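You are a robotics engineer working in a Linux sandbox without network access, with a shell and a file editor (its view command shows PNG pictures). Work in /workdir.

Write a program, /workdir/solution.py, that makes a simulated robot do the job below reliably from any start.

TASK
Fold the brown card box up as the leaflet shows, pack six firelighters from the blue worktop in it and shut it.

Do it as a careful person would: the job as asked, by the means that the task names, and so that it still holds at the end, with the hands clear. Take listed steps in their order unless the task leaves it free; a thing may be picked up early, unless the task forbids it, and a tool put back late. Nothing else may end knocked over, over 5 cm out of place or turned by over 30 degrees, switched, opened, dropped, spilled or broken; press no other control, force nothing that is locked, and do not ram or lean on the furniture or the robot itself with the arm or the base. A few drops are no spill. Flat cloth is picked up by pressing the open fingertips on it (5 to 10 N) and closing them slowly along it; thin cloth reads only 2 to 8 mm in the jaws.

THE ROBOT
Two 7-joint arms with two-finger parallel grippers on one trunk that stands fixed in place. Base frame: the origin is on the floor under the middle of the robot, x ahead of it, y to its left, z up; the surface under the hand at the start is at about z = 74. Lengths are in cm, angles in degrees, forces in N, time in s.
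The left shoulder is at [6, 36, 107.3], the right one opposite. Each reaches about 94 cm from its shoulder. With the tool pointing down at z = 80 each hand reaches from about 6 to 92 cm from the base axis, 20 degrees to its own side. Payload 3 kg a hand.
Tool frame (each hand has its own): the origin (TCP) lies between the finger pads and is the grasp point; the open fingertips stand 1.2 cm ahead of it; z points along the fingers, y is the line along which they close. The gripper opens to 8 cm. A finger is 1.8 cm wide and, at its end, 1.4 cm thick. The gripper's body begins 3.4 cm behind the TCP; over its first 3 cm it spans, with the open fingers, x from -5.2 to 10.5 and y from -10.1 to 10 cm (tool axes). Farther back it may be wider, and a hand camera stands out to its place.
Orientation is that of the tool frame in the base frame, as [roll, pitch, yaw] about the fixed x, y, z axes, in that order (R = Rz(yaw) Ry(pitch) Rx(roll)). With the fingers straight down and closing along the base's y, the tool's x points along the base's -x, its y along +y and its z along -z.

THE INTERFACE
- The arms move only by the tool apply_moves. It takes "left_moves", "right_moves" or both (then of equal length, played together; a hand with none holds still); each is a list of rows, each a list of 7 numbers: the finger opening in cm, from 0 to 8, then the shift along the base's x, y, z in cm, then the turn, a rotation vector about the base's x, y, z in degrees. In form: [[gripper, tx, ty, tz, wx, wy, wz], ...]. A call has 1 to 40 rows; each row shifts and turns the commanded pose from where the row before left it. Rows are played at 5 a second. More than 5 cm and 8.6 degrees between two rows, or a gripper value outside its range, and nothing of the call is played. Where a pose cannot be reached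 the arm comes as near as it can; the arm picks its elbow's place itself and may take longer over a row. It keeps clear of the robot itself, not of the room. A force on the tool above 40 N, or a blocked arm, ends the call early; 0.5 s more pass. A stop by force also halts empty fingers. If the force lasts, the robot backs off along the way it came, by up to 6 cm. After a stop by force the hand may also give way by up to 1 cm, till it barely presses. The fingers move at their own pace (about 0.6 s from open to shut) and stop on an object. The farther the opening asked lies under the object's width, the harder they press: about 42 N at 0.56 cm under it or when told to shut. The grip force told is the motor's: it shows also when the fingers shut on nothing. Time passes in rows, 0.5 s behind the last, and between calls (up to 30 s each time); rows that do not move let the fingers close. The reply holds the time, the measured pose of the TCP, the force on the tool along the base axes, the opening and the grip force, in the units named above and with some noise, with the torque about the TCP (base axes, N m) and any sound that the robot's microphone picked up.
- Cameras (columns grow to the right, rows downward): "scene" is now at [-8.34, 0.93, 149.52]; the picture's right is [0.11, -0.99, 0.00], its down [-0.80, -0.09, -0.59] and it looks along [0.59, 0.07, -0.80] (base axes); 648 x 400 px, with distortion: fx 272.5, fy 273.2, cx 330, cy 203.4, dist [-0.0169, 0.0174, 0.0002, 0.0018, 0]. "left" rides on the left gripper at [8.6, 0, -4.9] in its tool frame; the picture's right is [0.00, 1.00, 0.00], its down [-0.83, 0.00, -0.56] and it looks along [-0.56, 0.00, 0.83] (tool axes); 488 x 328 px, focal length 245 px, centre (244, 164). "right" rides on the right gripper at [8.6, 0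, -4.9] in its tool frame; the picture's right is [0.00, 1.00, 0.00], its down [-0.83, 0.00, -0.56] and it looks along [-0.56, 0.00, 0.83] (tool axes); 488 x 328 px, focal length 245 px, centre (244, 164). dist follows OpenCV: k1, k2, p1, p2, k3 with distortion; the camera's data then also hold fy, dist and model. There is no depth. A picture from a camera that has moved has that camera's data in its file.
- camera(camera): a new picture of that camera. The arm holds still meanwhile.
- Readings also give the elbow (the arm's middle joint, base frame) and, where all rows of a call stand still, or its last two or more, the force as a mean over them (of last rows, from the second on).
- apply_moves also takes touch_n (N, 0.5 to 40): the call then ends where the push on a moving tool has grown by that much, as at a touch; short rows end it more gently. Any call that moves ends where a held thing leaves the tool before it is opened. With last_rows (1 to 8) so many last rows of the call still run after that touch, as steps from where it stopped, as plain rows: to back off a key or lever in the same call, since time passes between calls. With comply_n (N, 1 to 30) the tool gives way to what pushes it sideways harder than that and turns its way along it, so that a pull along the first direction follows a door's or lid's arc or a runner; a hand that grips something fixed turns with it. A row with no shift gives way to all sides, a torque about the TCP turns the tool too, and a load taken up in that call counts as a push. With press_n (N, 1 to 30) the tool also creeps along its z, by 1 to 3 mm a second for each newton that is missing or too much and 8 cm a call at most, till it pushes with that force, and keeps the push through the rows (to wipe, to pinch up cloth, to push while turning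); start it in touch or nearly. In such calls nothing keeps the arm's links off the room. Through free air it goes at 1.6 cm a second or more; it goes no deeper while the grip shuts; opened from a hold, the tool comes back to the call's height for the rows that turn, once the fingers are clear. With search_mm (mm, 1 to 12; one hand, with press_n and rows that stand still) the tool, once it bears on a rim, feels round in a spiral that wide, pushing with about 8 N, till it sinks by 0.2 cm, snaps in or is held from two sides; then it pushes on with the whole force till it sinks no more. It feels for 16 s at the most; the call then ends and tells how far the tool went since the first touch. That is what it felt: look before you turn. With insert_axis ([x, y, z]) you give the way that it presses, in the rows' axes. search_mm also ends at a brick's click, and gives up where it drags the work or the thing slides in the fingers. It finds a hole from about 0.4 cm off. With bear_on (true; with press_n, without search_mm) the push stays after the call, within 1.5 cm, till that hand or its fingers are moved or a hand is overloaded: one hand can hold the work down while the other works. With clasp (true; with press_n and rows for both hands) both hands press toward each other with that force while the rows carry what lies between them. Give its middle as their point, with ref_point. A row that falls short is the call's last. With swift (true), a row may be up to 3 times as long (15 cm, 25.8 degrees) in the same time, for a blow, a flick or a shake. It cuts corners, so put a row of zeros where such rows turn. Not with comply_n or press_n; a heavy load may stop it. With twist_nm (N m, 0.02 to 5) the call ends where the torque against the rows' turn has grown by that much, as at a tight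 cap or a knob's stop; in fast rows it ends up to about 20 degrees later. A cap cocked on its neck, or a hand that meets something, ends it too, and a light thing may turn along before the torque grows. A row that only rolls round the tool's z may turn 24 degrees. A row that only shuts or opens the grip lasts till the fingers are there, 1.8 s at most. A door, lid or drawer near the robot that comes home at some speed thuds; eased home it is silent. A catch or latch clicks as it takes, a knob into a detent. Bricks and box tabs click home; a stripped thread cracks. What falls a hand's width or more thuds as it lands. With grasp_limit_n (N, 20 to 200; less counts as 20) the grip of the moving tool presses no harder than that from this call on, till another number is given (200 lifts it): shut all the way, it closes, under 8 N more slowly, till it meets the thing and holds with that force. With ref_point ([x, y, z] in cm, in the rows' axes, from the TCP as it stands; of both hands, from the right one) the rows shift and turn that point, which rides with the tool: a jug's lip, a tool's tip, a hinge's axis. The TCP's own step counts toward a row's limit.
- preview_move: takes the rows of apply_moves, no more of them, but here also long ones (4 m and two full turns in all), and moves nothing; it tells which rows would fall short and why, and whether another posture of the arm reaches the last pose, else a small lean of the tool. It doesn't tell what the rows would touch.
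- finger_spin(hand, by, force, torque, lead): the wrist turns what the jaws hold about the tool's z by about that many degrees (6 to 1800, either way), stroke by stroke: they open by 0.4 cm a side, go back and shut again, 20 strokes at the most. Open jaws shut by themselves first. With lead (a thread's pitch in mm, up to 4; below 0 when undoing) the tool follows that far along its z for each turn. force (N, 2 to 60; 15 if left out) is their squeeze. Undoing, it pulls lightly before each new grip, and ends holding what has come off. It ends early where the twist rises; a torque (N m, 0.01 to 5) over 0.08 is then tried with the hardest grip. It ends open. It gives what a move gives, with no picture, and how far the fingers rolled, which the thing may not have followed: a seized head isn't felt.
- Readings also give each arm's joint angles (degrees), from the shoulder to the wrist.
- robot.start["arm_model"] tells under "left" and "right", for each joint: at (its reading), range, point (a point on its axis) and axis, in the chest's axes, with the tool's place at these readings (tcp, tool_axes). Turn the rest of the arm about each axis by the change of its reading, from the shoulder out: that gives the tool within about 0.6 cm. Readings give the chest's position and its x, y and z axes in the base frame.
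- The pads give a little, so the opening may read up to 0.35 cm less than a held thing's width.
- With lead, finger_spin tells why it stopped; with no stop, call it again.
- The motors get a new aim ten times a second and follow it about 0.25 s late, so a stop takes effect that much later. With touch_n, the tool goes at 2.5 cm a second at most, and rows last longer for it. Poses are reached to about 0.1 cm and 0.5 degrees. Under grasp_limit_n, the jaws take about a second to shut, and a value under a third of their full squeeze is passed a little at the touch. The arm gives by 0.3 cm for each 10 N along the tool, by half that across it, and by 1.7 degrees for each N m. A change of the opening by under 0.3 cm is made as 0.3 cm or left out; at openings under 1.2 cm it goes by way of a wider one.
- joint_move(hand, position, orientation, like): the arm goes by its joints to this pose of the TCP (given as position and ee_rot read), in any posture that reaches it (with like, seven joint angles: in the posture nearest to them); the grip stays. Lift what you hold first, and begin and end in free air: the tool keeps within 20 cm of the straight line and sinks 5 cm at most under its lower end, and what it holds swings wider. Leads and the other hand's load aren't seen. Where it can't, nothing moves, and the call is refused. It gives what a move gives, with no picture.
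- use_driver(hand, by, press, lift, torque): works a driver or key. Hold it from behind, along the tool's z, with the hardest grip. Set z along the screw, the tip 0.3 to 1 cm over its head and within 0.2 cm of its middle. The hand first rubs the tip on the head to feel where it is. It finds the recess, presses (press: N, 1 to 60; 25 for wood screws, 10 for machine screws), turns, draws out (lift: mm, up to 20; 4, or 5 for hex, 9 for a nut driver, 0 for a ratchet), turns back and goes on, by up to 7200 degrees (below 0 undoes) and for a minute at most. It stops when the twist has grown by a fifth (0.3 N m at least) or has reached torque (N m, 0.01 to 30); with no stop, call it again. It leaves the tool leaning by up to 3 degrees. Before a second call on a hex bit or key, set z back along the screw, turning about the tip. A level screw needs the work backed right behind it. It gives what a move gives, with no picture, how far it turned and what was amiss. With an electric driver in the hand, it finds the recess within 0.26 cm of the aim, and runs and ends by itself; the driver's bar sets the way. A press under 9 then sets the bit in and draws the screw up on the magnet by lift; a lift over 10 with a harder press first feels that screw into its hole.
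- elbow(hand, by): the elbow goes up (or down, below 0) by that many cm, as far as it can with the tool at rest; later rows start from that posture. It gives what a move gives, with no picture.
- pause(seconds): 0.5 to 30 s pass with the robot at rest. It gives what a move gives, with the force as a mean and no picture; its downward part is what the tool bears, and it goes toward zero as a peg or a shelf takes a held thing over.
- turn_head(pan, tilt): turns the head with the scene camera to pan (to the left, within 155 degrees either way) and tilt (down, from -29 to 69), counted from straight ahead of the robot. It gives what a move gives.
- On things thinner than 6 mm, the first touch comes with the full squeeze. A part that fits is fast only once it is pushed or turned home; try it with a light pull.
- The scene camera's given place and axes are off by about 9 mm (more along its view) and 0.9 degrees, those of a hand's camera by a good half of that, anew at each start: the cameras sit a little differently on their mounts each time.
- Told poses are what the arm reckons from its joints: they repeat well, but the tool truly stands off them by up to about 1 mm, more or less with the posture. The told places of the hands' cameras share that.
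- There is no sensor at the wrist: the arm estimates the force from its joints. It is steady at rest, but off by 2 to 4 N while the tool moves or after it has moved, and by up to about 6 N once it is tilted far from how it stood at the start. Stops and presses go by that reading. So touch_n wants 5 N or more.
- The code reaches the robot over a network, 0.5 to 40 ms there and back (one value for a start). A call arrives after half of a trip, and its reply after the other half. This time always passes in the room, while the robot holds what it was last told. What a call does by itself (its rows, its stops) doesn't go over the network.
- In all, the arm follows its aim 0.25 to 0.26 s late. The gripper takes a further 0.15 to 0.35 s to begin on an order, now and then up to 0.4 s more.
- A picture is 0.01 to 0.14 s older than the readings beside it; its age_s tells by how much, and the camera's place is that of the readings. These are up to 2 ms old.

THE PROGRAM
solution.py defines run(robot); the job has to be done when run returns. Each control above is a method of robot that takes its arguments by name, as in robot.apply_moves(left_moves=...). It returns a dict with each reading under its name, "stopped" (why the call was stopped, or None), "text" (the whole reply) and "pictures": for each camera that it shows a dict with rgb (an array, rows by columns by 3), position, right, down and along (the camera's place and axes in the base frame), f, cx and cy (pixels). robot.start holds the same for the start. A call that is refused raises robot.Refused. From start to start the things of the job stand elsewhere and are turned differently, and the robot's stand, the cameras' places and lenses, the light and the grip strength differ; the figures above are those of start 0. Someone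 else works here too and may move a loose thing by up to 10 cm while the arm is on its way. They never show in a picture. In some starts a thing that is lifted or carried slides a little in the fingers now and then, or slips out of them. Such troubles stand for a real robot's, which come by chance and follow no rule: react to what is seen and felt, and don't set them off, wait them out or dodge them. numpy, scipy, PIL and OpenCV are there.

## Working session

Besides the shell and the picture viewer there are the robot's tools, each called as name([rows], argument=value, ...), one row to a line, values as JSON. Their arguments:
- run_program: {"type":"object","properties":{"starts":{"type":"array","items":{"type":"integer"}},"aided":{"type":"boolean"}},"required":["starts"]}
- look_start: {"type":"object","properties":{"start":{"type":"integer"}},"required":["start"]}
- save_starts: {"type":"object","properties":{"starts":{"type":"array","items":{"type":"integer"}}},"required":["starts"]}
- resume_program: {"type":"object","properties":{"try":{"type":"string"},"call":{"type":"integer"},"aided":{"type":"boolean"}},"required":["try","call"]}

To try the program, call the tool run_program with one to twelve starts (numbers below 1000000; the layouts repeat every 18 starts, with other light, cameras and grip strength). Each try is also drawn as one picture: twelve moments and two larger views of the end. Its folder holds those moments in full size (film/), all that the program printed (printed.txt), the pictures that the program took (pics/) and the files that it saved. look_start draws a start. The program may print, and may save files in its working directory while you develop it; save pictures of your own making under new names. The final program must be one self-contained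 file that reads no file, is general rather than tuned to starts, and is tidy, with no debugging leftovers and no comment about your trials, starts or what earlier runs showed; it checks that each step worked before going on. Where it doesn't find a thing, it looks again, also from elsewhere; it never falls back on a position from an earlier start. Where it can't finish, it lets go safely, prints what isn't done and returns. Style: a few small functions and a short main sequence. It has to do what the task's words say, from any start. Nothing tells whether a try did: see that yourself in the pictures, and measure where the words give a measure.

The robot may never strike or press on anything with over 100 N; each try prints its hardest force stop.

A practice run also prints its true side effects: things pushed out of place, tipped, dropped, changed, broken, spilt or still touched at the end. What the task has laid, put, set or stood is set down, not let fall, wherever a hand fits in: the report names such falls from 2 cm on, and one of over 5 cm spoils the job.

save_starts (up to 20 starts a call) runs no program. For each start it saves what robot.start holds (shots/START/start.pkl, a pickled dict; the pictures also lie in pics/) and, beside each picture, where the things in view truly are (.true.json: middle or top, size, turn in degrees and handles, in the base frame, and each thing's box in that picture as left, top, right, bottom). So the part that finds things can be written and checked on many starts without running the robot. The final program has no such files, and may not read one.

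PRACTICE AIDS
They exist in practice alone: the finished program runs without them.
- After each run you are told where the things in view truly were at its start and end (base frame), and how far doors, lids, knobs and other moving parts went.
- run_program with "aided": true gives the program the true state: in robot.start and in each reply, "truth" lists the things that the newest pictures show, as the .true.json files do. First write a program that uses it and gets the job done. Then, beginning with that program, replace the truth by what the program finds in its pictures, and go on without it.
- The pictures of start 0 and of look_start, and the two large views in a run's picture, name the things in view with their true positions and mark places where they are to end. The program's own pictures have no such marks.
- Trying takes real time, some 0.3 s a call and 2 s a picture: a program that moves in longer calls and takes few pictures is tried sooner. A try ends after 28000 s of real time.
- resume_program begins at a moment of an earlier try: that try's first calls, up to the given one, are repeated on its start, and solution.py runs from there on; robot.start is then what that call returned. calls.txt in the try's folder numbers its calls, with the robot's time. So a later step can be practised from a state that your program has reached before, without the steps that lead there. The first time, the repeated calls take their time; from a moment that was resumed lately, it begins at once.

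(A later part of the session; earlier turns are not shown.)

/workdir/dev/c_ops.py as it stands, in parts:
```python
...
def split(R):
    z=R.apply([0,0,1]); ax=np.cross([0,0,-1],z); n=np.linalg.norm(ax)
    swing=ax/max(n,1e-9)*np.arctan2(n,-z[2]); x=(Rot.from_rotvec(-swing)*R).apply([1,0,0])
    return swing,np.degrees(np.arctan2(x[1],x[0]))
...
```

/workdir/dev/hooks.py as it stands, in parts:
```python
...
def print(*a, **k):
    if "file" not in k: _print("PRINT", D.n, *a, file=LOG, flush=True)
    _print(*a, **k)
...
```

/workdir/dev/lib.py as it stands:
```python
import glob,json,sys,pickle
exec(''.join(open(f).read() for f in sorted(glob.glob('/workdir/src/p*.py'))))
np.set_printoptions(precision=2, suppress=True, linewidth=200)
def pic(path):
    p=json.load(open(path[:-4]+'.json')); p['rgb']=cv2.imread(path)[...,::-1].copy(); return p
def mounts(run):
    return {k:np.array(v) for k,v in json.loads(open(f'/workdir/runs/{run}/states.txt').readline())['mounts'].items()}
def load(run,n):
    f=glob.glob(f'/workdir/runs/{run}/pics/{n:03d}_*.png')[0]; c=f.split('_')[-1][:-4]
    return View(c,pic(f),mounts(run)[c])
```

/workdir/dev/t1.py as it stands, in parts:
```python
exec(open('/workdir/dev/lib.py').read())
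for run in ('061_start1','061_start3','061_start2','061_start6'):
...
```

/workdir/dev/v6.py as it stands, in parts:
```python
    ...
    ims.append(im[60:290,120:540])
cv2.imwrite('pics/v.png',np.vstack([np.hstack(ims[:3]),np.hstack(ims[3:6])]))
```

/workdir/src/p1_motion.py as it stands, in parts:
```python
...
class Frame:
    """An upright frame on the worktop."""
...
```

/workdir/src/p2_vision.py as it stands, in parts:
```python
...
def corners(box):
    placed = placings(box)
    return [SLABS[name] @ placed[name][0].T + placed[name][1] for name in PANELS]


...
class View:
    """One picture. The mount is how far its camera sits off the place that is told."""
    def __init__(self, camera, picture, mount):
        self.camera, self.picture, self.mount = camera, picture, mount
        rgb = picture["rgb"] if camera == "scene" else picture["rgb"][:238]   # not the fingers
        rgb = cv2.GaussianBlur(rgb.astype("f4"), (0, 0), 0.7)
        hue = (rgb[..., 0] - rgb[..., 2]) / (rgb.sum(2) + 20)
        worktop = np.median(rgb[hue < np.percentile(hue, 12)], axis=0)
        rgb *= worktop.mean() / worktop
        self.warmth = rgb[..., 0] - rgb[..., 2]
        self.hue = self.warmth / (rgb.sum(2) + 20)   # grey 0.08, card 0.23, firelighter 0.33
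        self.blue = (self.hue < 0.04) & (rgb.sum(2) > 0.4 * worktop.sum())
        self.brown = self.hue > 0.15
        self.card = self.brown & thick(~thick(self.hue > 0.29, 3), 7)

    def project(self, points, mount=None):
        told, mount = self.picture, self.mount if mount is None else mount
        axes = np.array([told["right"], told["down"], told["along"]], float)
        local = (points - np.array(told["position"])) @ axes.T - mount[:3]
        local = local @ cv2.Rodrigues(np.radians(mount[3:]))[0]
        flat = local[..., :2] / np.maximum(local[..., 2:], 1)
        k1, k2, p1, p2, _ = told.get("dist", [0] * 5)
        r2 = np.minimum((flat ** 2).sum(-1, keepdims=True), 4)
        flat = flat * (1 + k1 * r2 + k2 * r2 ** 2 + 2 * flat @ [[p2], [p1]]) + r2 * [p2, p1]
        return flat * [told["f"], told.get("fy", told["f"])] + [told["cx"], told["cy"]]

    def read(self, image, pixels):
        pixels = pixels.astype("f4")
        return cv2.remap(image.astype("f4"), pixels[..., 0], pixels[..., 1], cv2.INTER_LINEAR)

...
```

run_program(starts=[1,2,4,5], aided=true)

```text
start 1: the program ran to its end; ended at 938 s after 483 calls; force stops 1, the hardest at 48 N; side effects: none; picture: runs/062_start1/film.png
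truly, at the start (base frame, cm): brown card box middle [46.3, -0.4, 74.1], turned -125.0 degrees; firelighter middle [37.2, 35.0, 75.3], turned -6.0 degrees; brown card box inside top [46.5, -0.5, 74.3], turned -125.0 degrees; firelighter middle [37.4, 24.2, 75.3], turned -78.0 degrees; firelighter middle [58.5, -30.3, 75.3], turned 84.0 degrees; firelighter middle [50.2, -28.5, 75.3], turned 168.0 degrees; firelighter middle [32.3, -26.0, 75.3], turned 84.0 degrees; firelighter middle [45.2, 28.1, 75.3], turned 3.0 degrees; brown card box right lid wing middle [55.3, -19.0, 74.1], turned to 0.0 degrees (shut 90.0, open 0.0); brown card box right back ear middle [47.4, -14.6, 74.1], turned to 0.0 degrees (shut 90.0, open 0.0); brown card box left front ear middle [45.0, 14.0, 74.1], turned to 0.0 degrees (shut 90.0, open 0.0); brown card box left side middle [52.7, 8.8, 74.1], turned to 0.0 degrees (shut 90.0, open 0.0); brown card box lid middle [60.9, -10.5, 74.1], turned to 0.0 degrees (shut 90.0, open 0.0); brown card box lid flap middle [67.6, -15.1, 74.1], turned to 0.0 degrees (shut 90.0, open 0.0); brown card box left back ear middle [60.1, 3.6, 74.1], turned to 0.0 degrees (shut 90.0, open 0.0); brown card box back wall middle [53.8, -5.6, 74.1], turned to -0.0 degrees (shut 90.0, open 0.0)
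truly, at the end (base frame, cm): brown card box middle [41.9, 0.0, 74.2], turned -90.0 degrees; firelighter middle [36.2, 44.1, 75.3], turned -78.0 degrees; brown card box inside top [42.1, 0.0, 74.3], turned -90.0 degrees; firelighter middle [36.3, -44.0, 75.3], turned 84.0 degrees; firelighter middle [44.2, 44.0, 75.3], turned 2.0 degrees; firelighter middle [44.3, -44.1, 75.3], turned 168.0 degrees; firelighter middle [52.3, -44.0, 75.3], turned 84.0 degrees; firelighter middle [52.3, 44.0, 75.3], turned -6.0 degrees; brown card box left lid wing middle [59.8, 10.3, 74.2], turned to 0.5 degrees (shut 90.0, open 0.0); brown card box left side middle [41.8, 9.2, 76.1], turned to 87.6 degrees (shut 90.0, open 0.0); brown card box right side middle [42.0, -9.3, 76.1], turned to 86.6 degrees (shut 90.0, open 0.0); brown card box right lid wing middle [60.0, -10.0, 74.2], turned to 0.4 degrees (shut 90.0, open 0.0); brown card box left back ear middle [49.0, 7.1, 76.2], turned to 82.0 degrees (shut 90.0, open 0.0); brown card box right back ear middle [49.1, -7.0, 76.2], turned to 81.3 degrees (shut 90.0, open 0.0); brown card box right front ear middle [34.9, -6.9, 76.2], turned to 84.3 degrees (shut 90.0, open 0.0); brown card box left front ear middle [34.8, 6.8, 76.2], turned to 85.0 degrees (shut 90.0, open 0.0)
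truly, parts that move: brown card box right lid wing turns from 90 (shut) to 0 (open) degrees: 0 at the start, 0 to 0.4 on the way, 0.4 at the end; brown card box right back ear turns from 90 (shut) to 0 (open) degrees: 0 at the start, -27.8 to 139.3 on the way, 81.3 at the end; brown card box left front ear turns from 90 (shut) to 0 (open) degrees: 0 at the start, -32.1 to 139.9 on the way, 85 at the end; brown card box left side turns from 90 (shut) to 0 (open) degrees: 0 at the start, 0 to 149.3 on the way, 87.6 at the end; brown card box lid turns from 90 (shut) to 0 (open) degrees: 0 at the start, -0.4 to 0.5 on the way, 0 at the end; brown card box lid flap turns from 90 (shut) to 0 (open) degrees: 0 at the start, 0 to 0.1 on the way, 0.1 at the end; brown card box left back ear turns from 90 (shut) to 0 (open) degrees: 0 at the start, -32.7 to 140.4 on the way, 82 at the end; brown card box back wall turns from 90 (shut) to 0 (open) degrees: -0 at the start, -0.5 to 0.6 on the way, -0 at the end
rolling the inner wall: the fingers missed their hold
rolling the inner wall: the fingers missed their hold
rolling the inner wall: stopped in row 1 (right hand): the force on the tool passed its limit at 48 N (the readings are from after the stop); the commanded pose is now the measured one
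Stopped: rolling the inner wall did not succeed. Not done: roll the front wall into its slots; fold the lid's wings and flap; raise the back wall; pack the firelighters; shut the lid

start 2: the program ran to its end; ended at 906 s after 481 calls; force stops 2, the hardest at 50 N; side effects: none; picture: runs/062_start2/film.png
truly, at the start (base frame, cm): brown card box middle [60.9, 5.2, 74.1], turned -72.0 degrees; firelighter middle [51.8, 25.0, 75.3], turned -93.0 degrees; brown card box inside top [61.1, 5.3, 74.3], turned -72.0 degrees; firelighter middle [68.0, 23.0, 75.3], turned 10.0 degrees; firelighter middle [51.7, -29.8, 75.3], turned 122.0 degrees; firelighter middle [76.9, -24.0, 75.3], turned 140.0 degrees; firelighter middle [54.6, -19.5, 75.3], turned 68.0 degrees; firelighter middle [62.2, 30.8, 75.3], turned -58.0 degrees; brown card box left side middle [57.4, 15.8, 74.1], turned to 0.0 degrees (shut 90.0, open 0.0); brown card box left front ear middle [48.7, 12.9, 74.1], turned to 0.0 degrees (shut 90.0, open 0.0); brown card box left back ear middle [66.0, 18.6, 74.1], turned to 0.0 degrees (shut 90.0, open 0.0); brown card box right front ear middle [55.6, -8.2, 74.1], turned to 0.0 degrees (shut 90.0, open 0.0); brown card box left lid wing middle [74.8, 20.5, 74.1], turned to 0.0 degrees (shut 90.0, open 0.0); brown card box right side middle [64.4, -5.3, 74.1], turned to 0.0 degrees (shut 90.0, open 0.0); brown card box front wall middle [52.3, 2.4, 74.1], turned to -0.0 degrees (shut 90.0, open 0.0); brown card box back wall middle [69.6, 8.1, 74.1], turned to -0.0 degrees (shut 90.0, open 0.0)
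truly, at the end (base frame, cm): brown card box middle [49.6, -0.8, 74.2], turned -88.0 degrees; firelighter middle [50.5, -44.1, 75.3], turned 67.0 degrees; brown card box inside top [49.8, -0.8, 74.3], turned -88.0 degrees; firelighter middle [50.5, 44.1, 75.3], turned 10.0 degrees; firelighter middle [58.5, -44.1, 75.3], turned 140.0 degrees; firelighter middle [58.5, 44.0, 75.3], turned -94.0 degrees; firelighter middle [66.5, -44.1, 75.3], turned 123.0 degrees; firelighter middle [66.7, 44.1, 75.3], turned -58.0 degrees; brown card box right side middle [49.9, -10.0, 76.1], turned to 88.1 degrees (shut 90.0, open 0.0); brown card box left side middle [49.4, 8.3, 76.1], turned to 89.5 degrees (shut 90.0, open 0.0); brown card box right back ear middle [56.9, -7.6, 76.2], turned to 82.0 degrees (shut 90.0, open 0.0); brown card box right front ear middle [42.8, -7.8, 76.2], turned to 85.3 degrees (shut 90.0, open 0.0); brown card box left back ear middle [56.6, 6.3, 76.1], turned to 81.7 degrees (shut 90.0, open 0.0); brown card box right lid wing middle [67.9, -10.5, 74.2], turned to 0.4 degrees (shut 90.0, open 0.0); brown card box left lid wing middle [67.3, 9.8, 74.2], turned to 0.5 degrees (shut 90.0, open 0.0); brown card box left front ear middle [42.5, 5.7, 76.1], turned to 86.4 degrees (shut 90.0, open 0.0)
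truly, parts that move: brown card box left side turns from 90 (shut) to 0 (open) degrees: 0 at the start, 0 to 151.3 on the way, 89.5 at the end; brown card box left front ear turns from 90 (shut) to 0 (open) degrees: 0 at the start, -39.4 to 140.8 on the way, 86.4 at the end; brown card box left back ear turns from 90 (shut) to 0 (open) degrees: 0 at the start, -40 to 139.9 on the way, 81.7 at the end; brown card box right front ear turns from 90 (shut) to 0 (open) degrees: 0 at the start, -28.2 to 139.3 on the way, 85.3 at the end; brown card box left lid wing turns from 90 (shut) to 0 (open) degrees: 0 at the start, 0 to 0.5 on the way, 0.5 at the end; brown card box right side turns from 90 (shut) to 0 (open) degrees: 0 at the start, 0 to 148.3 on the way, 88.1 at the end; brown card box front wall turns from 90 (shut) to 0 (open) degrees: -0 at the start, -0.1 to 90.8 on the way, 51.6 at the end; brown card box back wall turns from 90 (shut) to 0 (open) degrees: -0 at the start, -0.4 to 0.5 on the way, -0 at the end
rolling the inner wall: the fingers missed their hold
rolling the inner wall: stopped in row 3 (right hand): the force on the tool passed its limit at 46 N (the readings are from after the stop); the commanded pose is now the measured one
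rolling the inner wall: stopped in row 3 (right hand): the force on the tool passed its limit at 50 N (the readings are from after the stop); the commanded pose is now the measured one
Stopped: rolling the inner wall did not succeed. Not done: roll the front wall into its slots; fold the lid's wings and flap; raise the back wall; pack the firelighters; shut the lid

start 4: the program ran to its end; ended at 111 s after 83 calls; force stops 0; side effects: none; picture: runs/062_start4/film.png
truly, at the start (base frame, cm): brown card box middle [50.7, 4.7, 74.1], turned -70.0 degrees; firelighter middle [46.5, 28.1, 75.3], turned -120.0 degrees; brown card box inside top [50.9, 4.8, 74.3], turned -70.0 degrees; firelighter middle [65.4, 29.5, 75.3], turned -4.0 degrees; firelighter middle [41.3, -16.6, 75.3], turned 78.0 degrees; firelighter middle [55.2, -16.5, 75.3], turned 135.0 degrees; firelighter middle [45.9, 43.0, 75.3], turned -59.0 degrees; firelighter middle [48.2, -24.5, 75.3], turned 71.0 degrees; brown card box right side middle [54.6, -5.7, 74.1], turned to 0.0 degrees (shut 90.0, open 0.0); brown card box right back ear middle [63.1, -2.6, 74.1], turned to 0.0 degrees (shut 90.0, open 0.0); brown card box right front ear middle [45.9, -8.9, 74.1], turned to 0.0 degrees (shut 90.0, open 0.0); brown card box left lid wing middle [64.1, 20.4, 74.1], turned to 0.0 degrees (shut 90.0, open 0.0); brown card box left back ear middle [55.4, 18.2, 74.1], turned to 0.0 degrees (shut 90.0, open 0.0); brown card box right lid wing middle [71.1, 1.4, 74.1], turned to 0.0 degrees (shut 90.0, open 0.0); brown card box back wall middle [59.3, 7.9, 74.1], turned to -0.0 degrees (shut 90.0, open 0.0); brown card box left side middle [46.9, 15.1, 74.1], turned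 to 0.0 degrees (shut 90.0, open 0.0)
truly, at the end (base frame, cm): brown card box middle [50.7, 4.7, 74.1], turned -70.0 degrees; firelighter middle [46.5, 28.1, 75.3], turned -120.0 degrees; brown card box inside top [50.9, 4.8, 74.3], turned -70.0 degrees; firelighter middle [65.4, 29.5, 75.3], turned -4.0 degrees; firelighter middle [41.3, -16.6, 75.3], turned 78.0 degrees; firelighter middle [55.2, -16.5, 75.3], turned 135.0 degrees; firelighter middle [45.9, 43.0, 75.3], turned -59.0 degrees; firelighter middle [48.2, -24.5, 75.3], turned 71.0 degrees; brown card box left back ear middle [55.4, 18.2, 74.1], turned to 0.0 degrees (shut 90.0, open 0.0); brown card box left lid wing middle [64.1, 20.4, 74.1], turned to 0.0 degrees (shut 90.0, open 0.0); brown card box left side middle [46.9, 15.1, 74.1], turned to 0.0 degrees (shut 90.0, open 0.0); brown card box left front ear middle [38.2, 11.9, 74.1], turned to 0.0 degrees (shut 90.0, open 0.0); brown card box right front ear middle [45.9, -8.9, 74.1], turned to 0.0 degrees (shut 90.0, open 0.0); brown card box back wall middle [59.3, 7.9, 74.1], turned to -0.0 degrees (shut 90.0, open 0.0); brown card box lid middle [67.4, 10.8, 74.1], turned to 0.0 degrees (shut 90.0, open 0.0); brown card box right side middle [54.6, -5.7, 74.1], turned to 0.0 degrees (shut 90.0, open 0.0)
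truly, parts that move: brown card box right side turns from 90 (shut) to 0 (open) degrees: 0 at the start, 0 to 0 on the way, 0 at the end; brown card box right back ear turns from 90 (shut) to 0 (open) degrees: 0 at the start, 0 to 0 on the way, 0 at the end; brown card box right front ear turns from 90 (shut) to 0 (open) degrees: 0 at the start, 0 to 0 on the way, 0 at the end; brown card box left lid wing turns from 90 (shut) to 0 (open) degrees: 0 at the start, 0 to 0 on the way, 0 at the end; brown card box left back ear turns from 90 (shut) to 0 (open) degrees: 0 at the start, 0 to 0 on the way, 0 at the end; brown card box right lid wing turns from 90 (shut) to 0 (open) degrees: 0 at the start, 0 to 0 on the way, 0 at the end; brown card box back wall turns from 90 (shut) to 0 (open) degrees: -0 at the start, -0 to -0 on the way, -0 at the end; brown card box left side turns from 90 (shut) to 0 (open) degrees: 0 at the start, 0 to 0 on the way, 0 at the end
Stopped: the flat blank was not found. Not done: find the blank; clear a space; fold up the sides; fold in the ears; roll the front wall into its slots; fold the lid's wings and flap; raise the back wall; pack the firelighters; shut the lid

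start 5: the program ran to its end; ended at 1053 s after 540 calls; force stops 3, the hardest at 40 N; side effects: none; picture: runs/062_start5/film.png
truly, at the start (base frame, cm): brown card box middle [49.6, 12.4, 74.1], turned -109.0 degrees; firelighter middle [54.6, 40.4, 75.3], turned -25.0 degrees; brown card box inside top [49.7, 12.3, 74.3], turned -109.0 degrees; firelighter middle [43.0, -6.9, 75.3], turned 58.0 degrees; firelighter middle [63.8, 30.2, 75.3], turned 50.0 degrees; firelighter middle [42.1, 31.7, 75.3], turned -68.0 degrees; firelighter middle [58.3, -9.6, 75.3], turned 127.0 degrees; firelighter middle [49.3, -25.4, 75.3], turned 105.0 degrees; brown card box left front ear middle [44.5, 25.9, 74.1], turned to 0.0 degrees (shut 90.0, open 0.0); brown card box left side middle [53.2, 22.9, 74.1], turned to 0.0 degrees (shut 90.0, open 0.0); brown card box front wall middle [40.9, 15.4, 74.1], turned to -0.0 degrees (shut 90.0, open 0.0); brown card box wall top middle [38.8, 16.1, 74.1], turned to -0.0 degrees (shut 90.0, open 0.0); brown card box inner wall middle [36.7, 16.9, 74.1], turned to 0.0 degrees (shut 90.0, open 0.0); brown card box right back ear middle [54.5, -1.0, 74.1], turned to 0.0 degrees (shut 90.0, open 0.0); brown card box left back ear middle [61.7, 19.9, 74.1], turned to 0.0 degrees (shut 90.0, open 0.0); brown card box right side middle [45.9, 1.9, 74.1], turned to 0.0 degrees (shut 90.0, open 0.0)
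truly, at the end (base frame, cm): brown card box middle [42.3, 0.1, 74.2], turned -90.0 degrees; firelighter middle [40.2, -44.0, 75.3], turned 58.0 degrees; brown card box inside top [42.4, 0.1, 74.3], turned -90.0 degrees; firelighter middle [48.3, -44.0, 75.3], turned 127.0 degrees; firelighter middle [56.5, -44.0, 75.3], turned 105.0 degrees; firelighter middle [40.4, 44.0, 75.3], turned 50.0 degrees; firelighter middle [64.4, 43.9, 75.3], turned -68.0 degrees; firelighter middle [48.4, 44.0, 75.3], turned -26.0 degrees; brown card box left side middle [42.3, 9.3, 76.1], turned to 89.1 degrees (shut 90.0, open 0.0); brown card box left lid wing middle [60.2, 10.3, 74.2], turned to 0.5 degrees (shut 90.0, open 0.0); brown card box right side middle [42.3, -9.0, 76.1], turned to 89.4 degrees (shut 90.0, open 0.0); brown card box right lid wing middle [60.2, -10.0, 74.2], turned to 0.3 degrees (shut 90.0, open 0.0); brown card box left back ear middle [49.4, 7.1, 76.1], turned to 81.6 degrees (shut 90.0, open 0.0); brown card box right back ear middle [49.4, -6.8, 76.1], turned to 81.4 degrees (shut 90.0, open 0.0)
truly, parts that move: brown card box left front ear turns from 90 (shut) to 0 (open) degrees: 0 at the start, -27.8 to 139.3 on the way, 89.5 at the end; brown card box left side turns from 90 (shut) to 0 (open) degrees: 0 at the start, 0 to 148 on the way, 89.1 at the end; brown card box front wall turns from 90 (shut) to 0 (open) degrees: -0 at the start, -0.7 to 90.9 on the way, 89.2 at the end; brown card box wall top turns from 90 (shut) to 0 (open) degrees: -0 at the start, -0.1 to 95.8 on the way, 71 at the end; brown card box inner wall turns from 90 (shut) to 0 (open) degrees: 0 at the start, 0 to 109.5 on the way, 104.2 at the end; brown card box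 right back ear turns from 90 (shut) to 0 (open) degrees: 0 at the start, -29.8 to 139.2 on the way, 81.4 at the end; brown card box left back ear turns from 90 (shut) to 0 (open) degrees: 0 at the start, -27.8 to 139.6 on the way, 81.6 at the end; brown card box right side turns from 90 (shut) to 0 (open) degrees: 0 at the start, 0 to 148.6 on the way, 89.4 at the end
moving the box: stopped in row 5 (left hand): the force on the tool passed its limit at 40 N (the readings are from after the stop); the commanded pose is now the measured one
moving the box: stopped in row 4 (left hand): the force on the tool passed its limit at 40 N (the readings are from after the stop); the commanded pose is now the measured one
moving the box: stopped in row 6 (left hand): the force on the tool passed its limit at 40 N (the readings are from after the stop); the commanded pose is now the measured one
Stopped: locking the tabs did not succeed. Not done: roll the front wall into its slots; fold the lid's wings and flap; raise the back wall; pack the firelighters; shut the lid
```

```bash
cd /workdir; for s in 1 2; do echo == $s; awk '/DO breaking/,/PRINT/' runs/062_start$s/log.txt | cut -c1-170 | sed 's/Ls:.*Rbe:[0-9/]*//' ; done; echo == 5;  awk '/DO breaking/,/XXX/' runs/062_start5/log.txt | cut -c1-170| sed 's/Ls:.*Rbe:[0-9/]*//' | head -52
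```

```text
== 1
DO breaking the wall's top 383
   . 386 break_top:830 r g3.18 F[-1  1  2] [38.4  0.1 74.2  1. ] front:23
   . 387 pinch:221 r g0.27 F[-1  1  2] [38.9  0.1 74.2  1. ] inner:37 top:5
   . 388 break_top:832 r g0.27 F[0 0 4] [38.7  0.1 74.2  1. ] inner:80 top:11 front:27
   . 389 break_top:834 l g7.99 F[1 0 1] r g0.27 F[0 0 4] [38.7  0.1 74.2  1. ] 
   . 390 break_top:835 r g0.27 F[0 0 1] [38.8  0.2 74.2  1. ] inner:60 top:4
   . 391 break_top:836 r g2.98 F[0 1 1] [38.9  0.2 74.2  1. ] inner:46 top:1 front:25
   . 392 break_top:837 r g2.98 F[-1  0  0] [38.9  0.2 74.2  1. ] 
LOOK 399 t=792 [38.9  0.1  0.7] err [-0.03 -0.11 -0.25] front:21/25 top:32/1 inner:18/46 
DO rolling the inner wall 399
   . 402 hold_down:689 l g0.00 F[-1  0  1] [38.9  0.2 74.2  1. ] 
   . 403 press:227 l g0.00 F[0 1 5] [38.9  0.2 74.2  1. ] 
   . 404 press:230 l g0.00 F[-6  5 20] [38.9  0.2 74.2  1. ] 
   . 406 roll_front:854 r g2.77 F[0 0 1] [38.9  0.1 74.2  1. ] 
   . 407 roll_front:855 r g2.72 F[-6  0  7] [39.   0.1 74.2  1. ] top:12 inner:78 front:91 Lfe:91 Rfe:91
   . 408 roll_front:858 r g2.75 F[-2 -2  7] [39.   0.1 74.2  1. ] inner:97
   . 409 roll_front:858 r g2.77 F[1 0 7] [39.   0.1 74.2  1. ] inner:112
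   . 410 roll_front:858 r g2.79 F[2 0 7] [39.   0.1 74.2  1. ] inner:122 front:89
   . 411 roll_front:859 l g0.00 F[0 1 0] [38.9  0.1 74.1  1. ] Ls:85
   . 412 roll_front:859 l g0.00 F[ 0  1 -1] [38.9  0.1 74.1  1. ] 
   . 413 roll_front:860 r g2.84 F[-2  1  6] [39.   0.1 74.1  1. ] inner:130 top:8
   . 414 roll_front:861 l g0.00 F[ 0  1 -1] r g2.84 F[-2  1  6] [39.   0.1 74.1  1. ] 
   . 415 roll_front:865 r g2.74 F[1 0 2] [38.7  0.1 74.3  1. ] inner:132
   . 416 roll_front:865 r g2.72 F[0 0 0] [38.5  0.1 74.7  0. ] 
   . 417 roll_front:865 r g2.70 F[ 0  0 -1] [38.3  0.1 75.   0. ] 
   . 418 roll_front:865 r g2.70 F[0 0 2] [38.3  0.1 74.5  1. ] 
   . 419 roll_front:865 r g2.69 F[0 0 0] [38.2  0.1 74.7  1. ] 
   . 420 roll_front:865 r g2.67 F[1 0 3] [38.2  0.1 74.4  1. ] 
   . 421 roll_front:865 r g2.48 F[ 0 -1  6] [38.2  0.1 74.2  0. ] top:12
   . 422 pinch:221 r g2.31 F[-1  0  5] [38.2  0.1 74.3  0. ] top:16
PRINT 422 rolling the inner wall: the fingers missed their hold
== 2
DO breaking the wall's top 387
   . 390 break_top:830 r g3.19 F[0 2 2] [52.3 -0.1 74.2  0. ] 
   . 391 pinch:221 r g0.38 F[1 2 5] [52.6  0.  74.2  0. ] inner:34 top:11
   . 392 break_top:832 r g0.36 F[-3 -3  3] [52.6  0.1 74.2  0. ] top:59 front:29
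   . 393 break_top:834 l g7.99 F[ 0 -1 -1] r g0.36 F[-3 -3  2] [52.6  0.1 74.2  0. ] 
   . 394 break_top:835 r g0.31 F[-1 -1  3] [52.7  0.  74.2  0. ] inner:24 top:43 front:26
   . 395 break_top:836 r g3.00 F[-1 -1  1] [52.7  0.  74.2  0. ] top:32
   . 396 break_top:837 r g3.00 F[-3  0  0] [52.7  0.  74.2  0. ] 
LOOK 403 t=773 [52.7 -0.   0.5] err [ 0.01 -0.03  0.48] front:25/25 top:30/32 inner:27/24 
DO rolling the inner wall 403
   . 406 hold_down:689 l g0.00 F[0 2 1] [52.7  0.  74.2  0. ] 
   . 407 press:227 l g0.00 F[-2  4  7] [52.8  0.  74.2  0. ] 
   . 408 press:230 l g0.00 F[-6  5 20] [52.9 -0.1 74.2  0. ] 
   . 410 roll_front:854 r g2.76 F[-1  1  1] [52.9 -0.1 74.2  0. ] 
   . 411 roll_front:855 r g2.74 F[-2  1  4] [52.9 -0.1 74.2  0. ] top:51 inner:38 front:88 Rfe:90 Lfe:89
   . 412 roll_front:858 r g2.74 F[-2  0  8] [52.9 -0.1 74.2  0. ] top:61 inner:42 front:91 Lfe:93 Rfe:95
   . 413 roll_front:858 r g2.76 F[-1  0 12] [52.9 -0.1 74.2  0. ] top:70 inner:45
   . 414 roll_front:858 r g2.78 F[ 0  0 10] [52.9 -0.1 74.2  0. ] top:84 front:88 Lfe:91 Rfe:92
   . 415 roll_front:859 l g0.00 F[1 0 0] [52.9 -0.1 74.1  0. ] top:86 front:86 Rfe:89
   . 416 roll_front:859 l g0.00 F[0 1 1] [52.9 -0.1 74.1  0. ] 
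   . 417 roll_front:860 r g2.83 F[-3  0  7] [52.8 -0.1 74.1  0. ] inner:48 front:90 top:96 Rfe:91 Rs:90
   . 418 roll_front:861 l g0.00 F[0 1 1] r g2.83 F[-3  0  7] [52.8 -0.1 74.1  0. ] Rfe:90
   . 419 roll_front:865 r g2.21 F[ 0 -2  2] [52.7 -0.1 74.2  0. ] inner:57
   . 420 roll_front:865 r g2.04 F[-1  0  2] [52.5 -0.1 74.4  0. ] inner:61
   . 421 roll_front:865 r g1.97 F[-1  1  2] [52.3 -0.1 74.5  0. ] 
   . 422 roll_front:865 r g1.99 F[0 1 7] [52.4 -0.1 74.2  0. ] 
   . 423 roll_front:865 r g1.99 F[0 0 5] [52.2 -0.1 74.3  0. ] 
   . 424 roll_front:865 r g1.99 F[-2  1  6] [52.3 -0.1 74.1  0. ] inner:65 top:93
   . 425 roll_front:865 r g1.99 F[-3 -2 17] [52.3 -0.1 74.1  0. ] 
   . 426 pinch:221 r g1.94 F[-2 -2 17] [52.3 -0.1 74.1  0. ] inner:70 top:88
PRINT 426 rolling the inner wall: the fingers missed their hold
== 5
DO breaking the wall's top 439
   . 442 break_top:830 r g3.15 F[ 0 -2  1] [42.4 -0.1 74.2  0. ] 
   . 443 pinch:221 r g0.33 F[ 1 -1  3] [42.7  0.  74.2  0. ] inner:36 top:8
   . 444 break_top:832 r g0.33 F[ 0 -1  4] [42.7  0.  74.2  0. ] inner:42 top:52
   . 445 break_top:834 l g7.99 F[ 1  0 -1] r g0.30 F[2 0 3] [42.7  0.  74.2  0. ] top:54
   . 446 break_top:835 r g0.30 F[0 0 2] [42.8 -0.1 74.2  0. ] inner:32 top:35 front:24
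   . 447 break_top:836 r g3.00 F[0 0 1] [42.8 -0.1 74.2  0. ] top:29
   . 448 break_top:837 r g3.00 F[ 0 -1 -1] [42.8 -0.1 74.2  0. ] 
LOOK 455 t=888 [42.7 -0.2  0.2] err [-0.09 -0.06  0.23] front:25/24 top:31/29 inner:27/32 
DO rolling the inner wall 455
   . 458 hold_down:689 l g0.00 F[1 1 1] [42.8 -0.1 74.2  0. ] 
   . 459 press:227 l g0.00 F[1 3 6] [42.8 -0.2 74.2  0. ] 
   . 460 press:230 l g0.00 F[-5  6 20] [42.8 -0.2 74.2  0. ] 
   . 462 roll_front:854 r g2.77 F[1 0 1] [42.8 -0.2 74.2  0. ] 
   . 463 roll_front:855 r g2.77 F[-2 -2  3] [42.8 -0.2 74.2  0. ] top:46 inner:46 front:87 Rfe:89 Lfe:89
   . 464 roll_front:858 r g2.77 F[-2 -1  7] [42.8 -0.2 74.2  0. ] top:56 inner:50 front:91 Rfe:94 Lfe:94
   . 465 roll_front:858 r g2.77 F[-1 -1 10] [42.8 -0.2 74.2  0. ] top:66 inner:54
   . 466 roll_front:858 r g2.81 F[ 2  0 10] [42.8 -0.2 74.2  0. ] top:74 inner:59
   . 467 roll_front:859 l g0.00 F[ 0 -1  0] [42.8 -0.2 74.2  0. ] top:76 front:89 Rfe:92 Lfe:92
   . 468 roll_front:859 l g0.00 F[ 0  1 -2] [42.8 -0.2 74.2  0. ] inner:57
   . 469 roll_front:860 r g2.81 F[-1 -2  8] [42.7 -0.2 74.1  0. ] top:90 Rs:89
   . 470 roll_front:861 l g0.00 F[ 0  0 -2] r g2.81 F[ 0 -2  7] [42.7 -0.2 74.1  0. ] 
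  TEXT 471 ['roll_front:865', 'act:1192'] stopped in row 4 (right hand): the held thing left the tool; the commanded pose is now the measured one
   . 471 roll_front:865 r g2.22 F[ 0 -1  1] [42.8 -0.3 74.2  0. ] inner:61 top:96 Rfe:89 Lfe:89 Ls:90
   . 472 roll_front:865 r g2.22 F[ 0 -2  0] [42.8 -0.1 74.2  0. ] 
   . 473 roll_front:865 r g1.81 F[2 0 0] [42.7 -0.1 74.4  0. ] inner:77 top:86
   . 474 roll_front:865 r g1.44 F[ 1 -1 -1] [42.6 -0.1 74.5  0. ] inner:93 top:76
   . 475 roll_front:865 r g1.44 F[0 0 2] [42.7 -0.1 74.2  0. ] 
   . 476 roll_front:865 r g0.93 F[ 0 -1  1] [42.7 -0.1 74.4  0. ] inner:110 top:71
   . 477 roll_front:865 r g0.93 F[-2 -1  5] [42.7 -0.1 74.2  0. ] 
   . 478 roll_front:865 r g0.93 F[-4 -4 16] [42.7 -0.1 74.2  0. ] 
   . 479 pinch:221 r g0.93 F[-4 -4 16] [42.7 -0.1 74.2  0. ] 
   . 480 roll_front:868 r g4.03 F[ 0 -1  2] [42.6 -0.1 74.2  0. ] inner:108
   . 481 roll_front:869 r g4.03 F[ 1 -2  0] [42.6 -0.1 74.2  0. ] 
LOOK 487 t=945 [42.6 -0.1  0.4] err [0.01 0.   0.39] front:90/90 top:78/70 inner:100/108 
DO locking the tabs 487
   . 490 lock_front:877 r g0.00 F[-1 -1  1] [42.6 -0.1 74.2  0. ] 
   . 491 press:227 r g0.00 F[ 0 -2  5] [42.6 -0.1 74.2  0. ] 
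   . 492 press:230 r g0.00 F[ 2 -3  9] [42.7 -0.1 74.1  0. ] 
   . 493 press:227 r g0.00 F[ 0 -2  6] [42.6 -0.1 74.2  0. ] 
   . 494 press:230 r g0.00 F[-1 -7 21] [42.7 -0.1 74.1  0. ] 
   . 495 press:227 r g0.00 F[ 2 -2  6] [42.6 -0.1 74.2  0. ] 
   . 496 press:230 r g0.00 F[-2 -8 29] [42.7  0.  74.1  0. ] 
   . 497 lock_front:880 l g7.96 F[ 0  1 -1] r g0.00 F[-1 -8 28] [42.7  0.  74.1  0. ] inner:106
   . 498 lock_front:881 r g0.00 F[ 1 -1 -1] [42.5  0.  74.2  0. ] 
LOOK 504 t=979 [42.4 -0.   0.3] err [-0.07 -0.01  0.34] front:90/89 top:70/71 inner:90/106 
DO locking the tabs 504
   . 507 lock_front:877 r g0.00 F[ 0 -1  1] [42.5  0.  74.2  0. ] 
   . 508 press:227 r g0.00 F[ 0 -1  6] [42.5  0.  74.2  0. ] 
   . 509 press:230 r g0.00 F[ 0  0 10] [42.5  0.  74.2  0. ] 
   . 510 press:227 r g0.00 F[0 1 6] [42.5  0.  74.2  0. ] 
   . 511 press:230 r g0.00 F[-2 -2 20] [42.5  0.  74.1  0. ] 
```

```bash
cd /workdir; cat > dev/t3.py <<'E'
exec(open('/workdir/dev/lib.py').read())
run='062_start5'; st=json.loads(open(f'runs/{run}/states.txt').readline()); box=st['box']; F=Frame(box['x'],box['y'],box['yaw'])
ims=[]
for f in sorted(glob.glob(f'runs/{run}/pics/0[0-3]*_[lr]*.png'))[2:12]:
    n=int(f.split('/')[-1][:3]); v=load(run,n)
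    if n<5: continue
    us,vs=np.arange(-16.5,-4,0.025),np.arange(1.5,10,0.025)
    P=np.array([[F(u,w,0.3) for u in us[[0,-1]]] for w in vs[[0,-1]]])
    U,W=np.meshgrid(us,vs); G=F.origin+np.stack([U,W,U*0+0.3],-1)@F.turn.as_matrix().T
    px=v.project(G).astype('f4'); im=cv2.remap(v.picture['rgb'][...,::-1].copy(),px[...,0],px[...,1],cv2.INTER_CUBIC)
    for u in (-16,-15.5,-15,-7.5,-7,-6.5,-6,-5.5): x=int((u+16.5)/0.025); cv2.line(im,(x,0),(x,50),(0,0,255) if u%1==0 else (0,255,0),1); cv2.line(im,(x,220),(x,260),(0,0,255) if u%1==0 else (0,255,0),1)
    cv2.putText(im,'%d %s %s'%(n,v.camera,F.turn.inv().apply(np.array(v.picture['position'])-F.origin).round()),(100,20),0,0.5,(255,255,255)); ims.append(im[:270])
ims=ims[:6]; cv2.imwrite('pics/v.png',np.vstack([np.hstack(ims[i:i+2]) for i in range(0,6,2)]))
E
python3 dev/t3.py; awk '/PRINT 426/,/XXX/' runs/062_start2/log.txt | cut -c1-150| sed 's/Ls:.*Rbe:[0-9/]*//' | head -14;  grep -B1 'DO breaking' runs/062_start[125]/log.txt | grep LOOK | cut -c1-130; grep -v '^   \.' runs/062_start4/log.txt | head
```

```text
PRINT 426 rolling the inner wall: the fingers missed their hold
   . 427 let_go:243 l g1.01 F[0 1 0] r g2.93 F[-2 -1  0] [51.5 -0.1 77.3  0. ] front:85 top:72
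  TEXT 428 ['travel:198', 'rest:204'] heard: thud
LOOK 434 t=830 [49.1 -0.8  2. ] err [ 0.01 -0.04 -0.03] front:48/85 top:71/72 inner:33/70 
DO rolling the inner wall 434
   . 437 hold_down:689 l g0.00 F[2 1 0] [49.1 -0.8 74.2  2. ] 
   . 438 press:227 l g0.00 F[-1  0  6] [49.1 -0.8 74.2  2. ] 
   . 439 press:230 l g0.00 F[-6  4 20] [49.2 -0.8 74.2  2. ] 
   . 441 roll_front:854 r g2.83 F[0 0 3] [49.2 -0.8 74.2  2. ] top:56 inner:51 front:50 Rfe:85 Lfe:86
   . 442 roll_front:855 r g2.83 F[ 0 -1  2] [49.2 -0.8 74.2  2. ] inner:54 top:61 front:56
   . 443 roll_front:858 r g2.88 F[-5 -4  9] [49.2 -0.8 74.2  2. ] top:66 front:60 Rfe:89
   . 444 roll_front:858 r g2.90 F[-4 -7 21] [49.2 -0.8 74.2  2. ] inner:49 top:72
   . 445 roll_front:858 r g2.90 F[-2 -9 30] [49.2 -0.8 74.2  2. ] 
   . 446 roll_front:859 l g0.00 F[2 1 1] [49.2 -0.8 74.2  2. ] 
runs/062_start1/log.txt-LOOK 383 t=758 [37.9  0.   0.7] err [-0.03 -0.06 -0.28] front:31/26 inner:19/28 Ls:89/89 Lfe:82/82 Lbe:81/
runs/062_start2/log.txt-LOOK 387 t=740 [52.3 -0.1  0.2] err [ 0.02 -0.    0.22] front:25/26 inner:31/27 Ls:91/89 Lfe:83/83 Lbe:81/
runs/062_start5/log.txt-LOOK 439 t=854 [42.3 -0.1  0.2] err [-0.12  0.03  0.19] front:26/26 inner:32/32 Ls:90/88 Lfe:82/82 Lbe:81/
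STEP 0 find the blank 0
  BADVIEW 27 left
  BADVIEW 54 left
  BADVIEW 81 left
PRINT 81 Stopped: the flat blank was not found. Not done: find the blank; clear a space; fold up the sides; fold in the ears; roll the front wall into its slots; fold the lid's wings and flap; raise the back wall; pack the firelighters; shut the lid
```

View /workdir/pics/v.png

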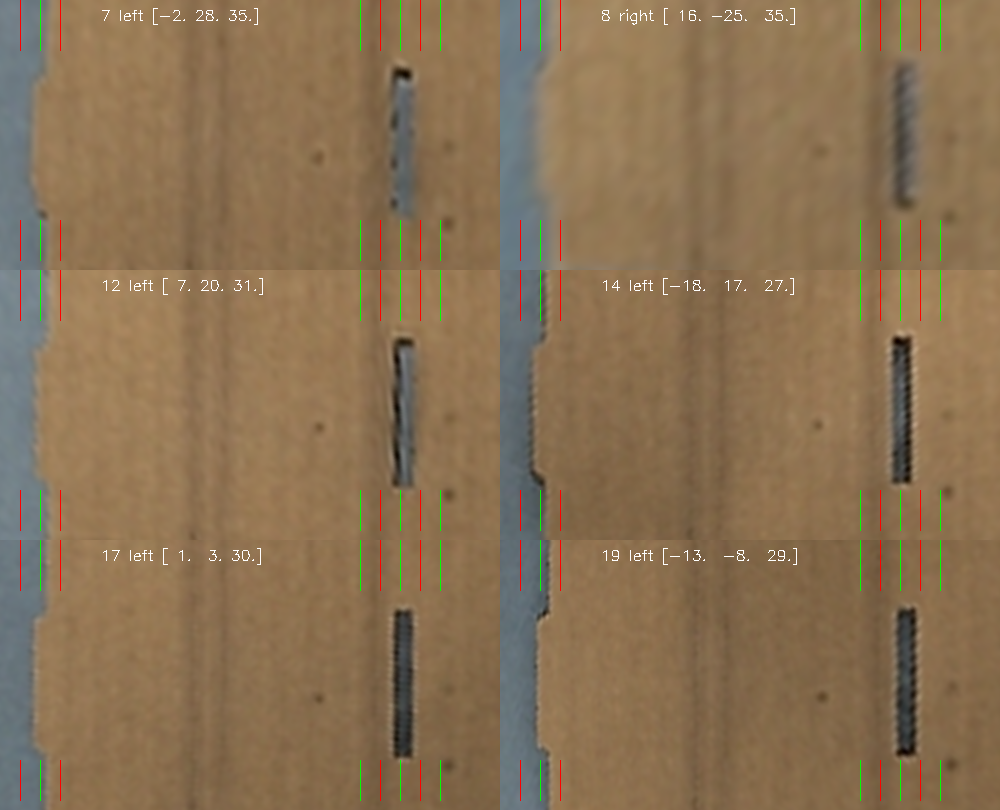

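```bash
cd /workdir; python3 - <<'E'
import cv2
a=cv2.imread('runs/062_start4/bad_27_left.png'); cv2.imwrite('pics/v.png',cv2.resize(a,None,fx=1.6,fy=1.6))
E
```

```text
(no output)
```

View /workdir/pics/v.png

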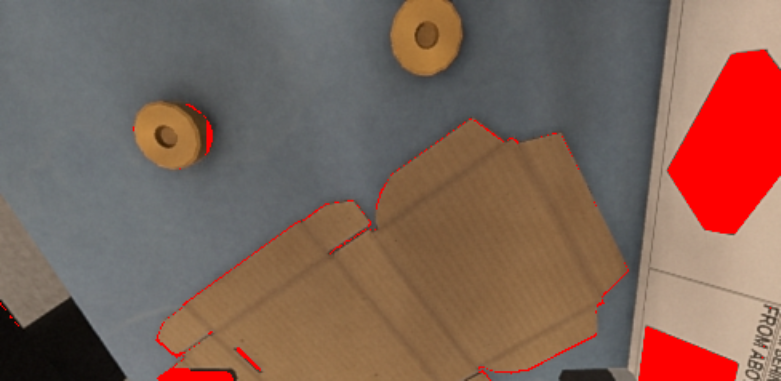

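```bash
cd /workdir; sed -i 's/picture\["rgb"\]\[:238\]/picture["rgb"][:224]/' src/p2_vision.py; cat >> dev/lib.py <<'E'
def looks(run):
    "yield (n, state before, views) for every look of a run"
    S=[json.loads(l) for l in open(f'/workdir/runs/{run}/states.txt')]
    cams=[int(l.split()[0]) for l in open(f'/workdir/runs/{run}/calls.txt') if l.split()[-1]=='camera']
    files=sorted(glob.glob(f'/workdir/runs/{run}/pics/*.png'),key=lambda f:int(f.split('/')[-1].split('_')[0]))[3:]
    assert len(cams)==len(files),(len(cams),len(files))
    out={}
    for s in S:
        fs=[f for c,f in zip(cams,files) if c<=s['n']][-3:]
        out[s['n']]=(s,[View(f.split('_')[-1][:-4],pic(f),np.array(s['mounts'][f.split('_')[-1][:-4]])) for f in fs] if 0 else fs)
    return out
def views_of(s,fs): return [View(f.split('_')[-1][:-4],pic(f),np.array(s['mounts'][f.split('_')[-1][:-4]])) for f in fs]
def overlay(v,box,k=3,crop=True):
    im=cv2.resize(v.picture['rgb'][:v.hue.shape[0],:,::-1],None,fx=k,fy=k,interpolation=cv2.INTER_CUBIC); P=[]
    for sol in corners(box):
        p=(v.project(sol)+0.5)*k-0.5; P.append(p); cv2.polylines(im,[cv2.convexHull((p*16).astype('i4'))],True,(0,255,0),1,cv2.LINE_AA,4)
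    P=np.concatenate(P); a=np.maximum(P.min(0)-30,0).astype(int); b=(P.max(0)+30).astype(int)
    return im[a[1]:b[1],a[0]:b[0]]
def tile(ims,name='/workdir/pics/v.png'):
    h=max(i.shape[0] for i in ims); cv2.imwrite(name,np.hstack([cv2.copyMakeBorder(i,0,h-i.shape[0],0,4,0) for i in ims]))
E
cat > dev/t4.py <<'E'
exec(open('/workdir/dev/lib.py').read())
L=looks('062_start1'); s,fs=L[383]; print(fs); V=views_of(s,fs)
tile([overlay(v,s['box'],2) for v in V])
E
python3 dev/t4.py; grep -B3 -A2 'passed its limit' runs/062_start5/log.txt | grep -v PRINT | cut -c1-130 | head -24; grep LOOK runs/062_start5/log.txt | head -8 | cut -c1-80
```

```text
['/workdir/runs/062_start1/pics/418_scene.png', '/workdir/runs/062_start1/pics/420_left.png', '/workdir/runs/062_start1/pics/421_right.png']
DO moving the box 130
   . 133 drag:635 l g0.81 F[0 2 0] r g0.81 F[1 0 2] [37.   0.9 74.2 70. ] 
   . 134 drag:636 l g0.00 F[-1  0  7] r g0.00 F[ 0 -1  8] [37.   1.  74.2 70. ] 
  TEXT 135 ['drag:638', 'carry:668'] stopped in row 5 (left hand): the force on the tool passed its limit at 40 N (the readings ar
   . 135 drag:638 l g0.00 F[0 2 0] r g0.00 F[0 0 1] [37.6  0.6 74.1 70. ] 
   . 136 let_go:243 l g1.00 F[ 0  1 -1] r g1.00 F[ 0 -1 -2] [37.5  0.6 74.2 70. ] 
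LOOK 143 t=256 [37.5  0.5 70.5] err [-0.04 -0.06  0.47] 
DO moving the box 143
   . 146 drag:635 l g0.04 F[ 1  1 -1] r g0.00 F[ 0 -1  1] [37.5  0.6 74.2 70. ] 
   . 147 drag:636 l g0.04 F[0 3 6] r g0.00 F[-1 -2  8] [37.5  0.6 74.2 70. ] 
  TEXT 148 ['drag:638', 'carry:668'] stopped in row 4 (left hand): the force on the tool passed its limit at 40 N (the readings ar
   . 148 drag:638 l g0.04 F[0 1 0] r g0.00 F[ 0 -1  0] [37.9  0.3 74.2 71. ] 
   . 149 let_go:243 l g1.04 F[ 1  1 -1] r g1.00 F[ 1 -1  0] [37.9  0.3 74.2 71. ] 
LOOK 157 t=277 [37.9  0.3 70.6] err [-0.04 -0.01 -0.37] 
DO moving the box 157
   . 160 drag:635 l g0.00 F[ 1  2 -1] r g0.00 F[0 1 1] [37.9  0.3 74.2 71. ] 
   . 161 drag:636 l g0.00 F[-1  3  7] r g0.00 F[-1 -2  7] [37.9  0.3 74.2 71. ] 
  TEXT 162 ['drag:638', 'carry:668'] stopped in row 6 (left hand): the force on the tool passed its limit at 40 N (the readings ar
   . 162 drag:638 l g0.59 F[0 1 0] r g0.00 F[ 2 -1  1] [39.1 -0.4 74.2 71. ] 
   . 163 let_go:243 l g1.59 F[0 1 0] r g1.00 F[ 0 -1  0] [39.2 -0.4 74.2 71. ] 
LOOK 170 t=298 [39.1 -0.4 71. ] err [-0.07 -0.04 -0.02] 
LOOK 113 t=185 [ 49.5  12.4 -19. ] err [-0.15  0.05  0.04] Ls:3/0
LOOK 130 t=237 [37.   0.9 69.9] err [-0.02 -0.02 -0.07] 
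LOOK 143 t=256 [37.5  0.5 70.5] err [-0.04 -0.06  0.47] 
LOOK 157 t=277 [37.9  0.3 70.6] err [-0.04 -0.01 -0.37] 
LOOK 170 t=298 [39.1 -0.4 71. ] err [-0.07 -0.04 -0.02] 
LOOK 184 t=330 [39.7 -0.1 89.4] err [-0.09 -0.1   0.44] 
LOOK 196 t=347 [40.3 -0.1 89.8] err [-0.03 -0.05 -0.24] 
LOOK 215 t=391 [39.8 -0.  89.9] err [-0.01 -0.04 -0.06] Ls:69/68
```

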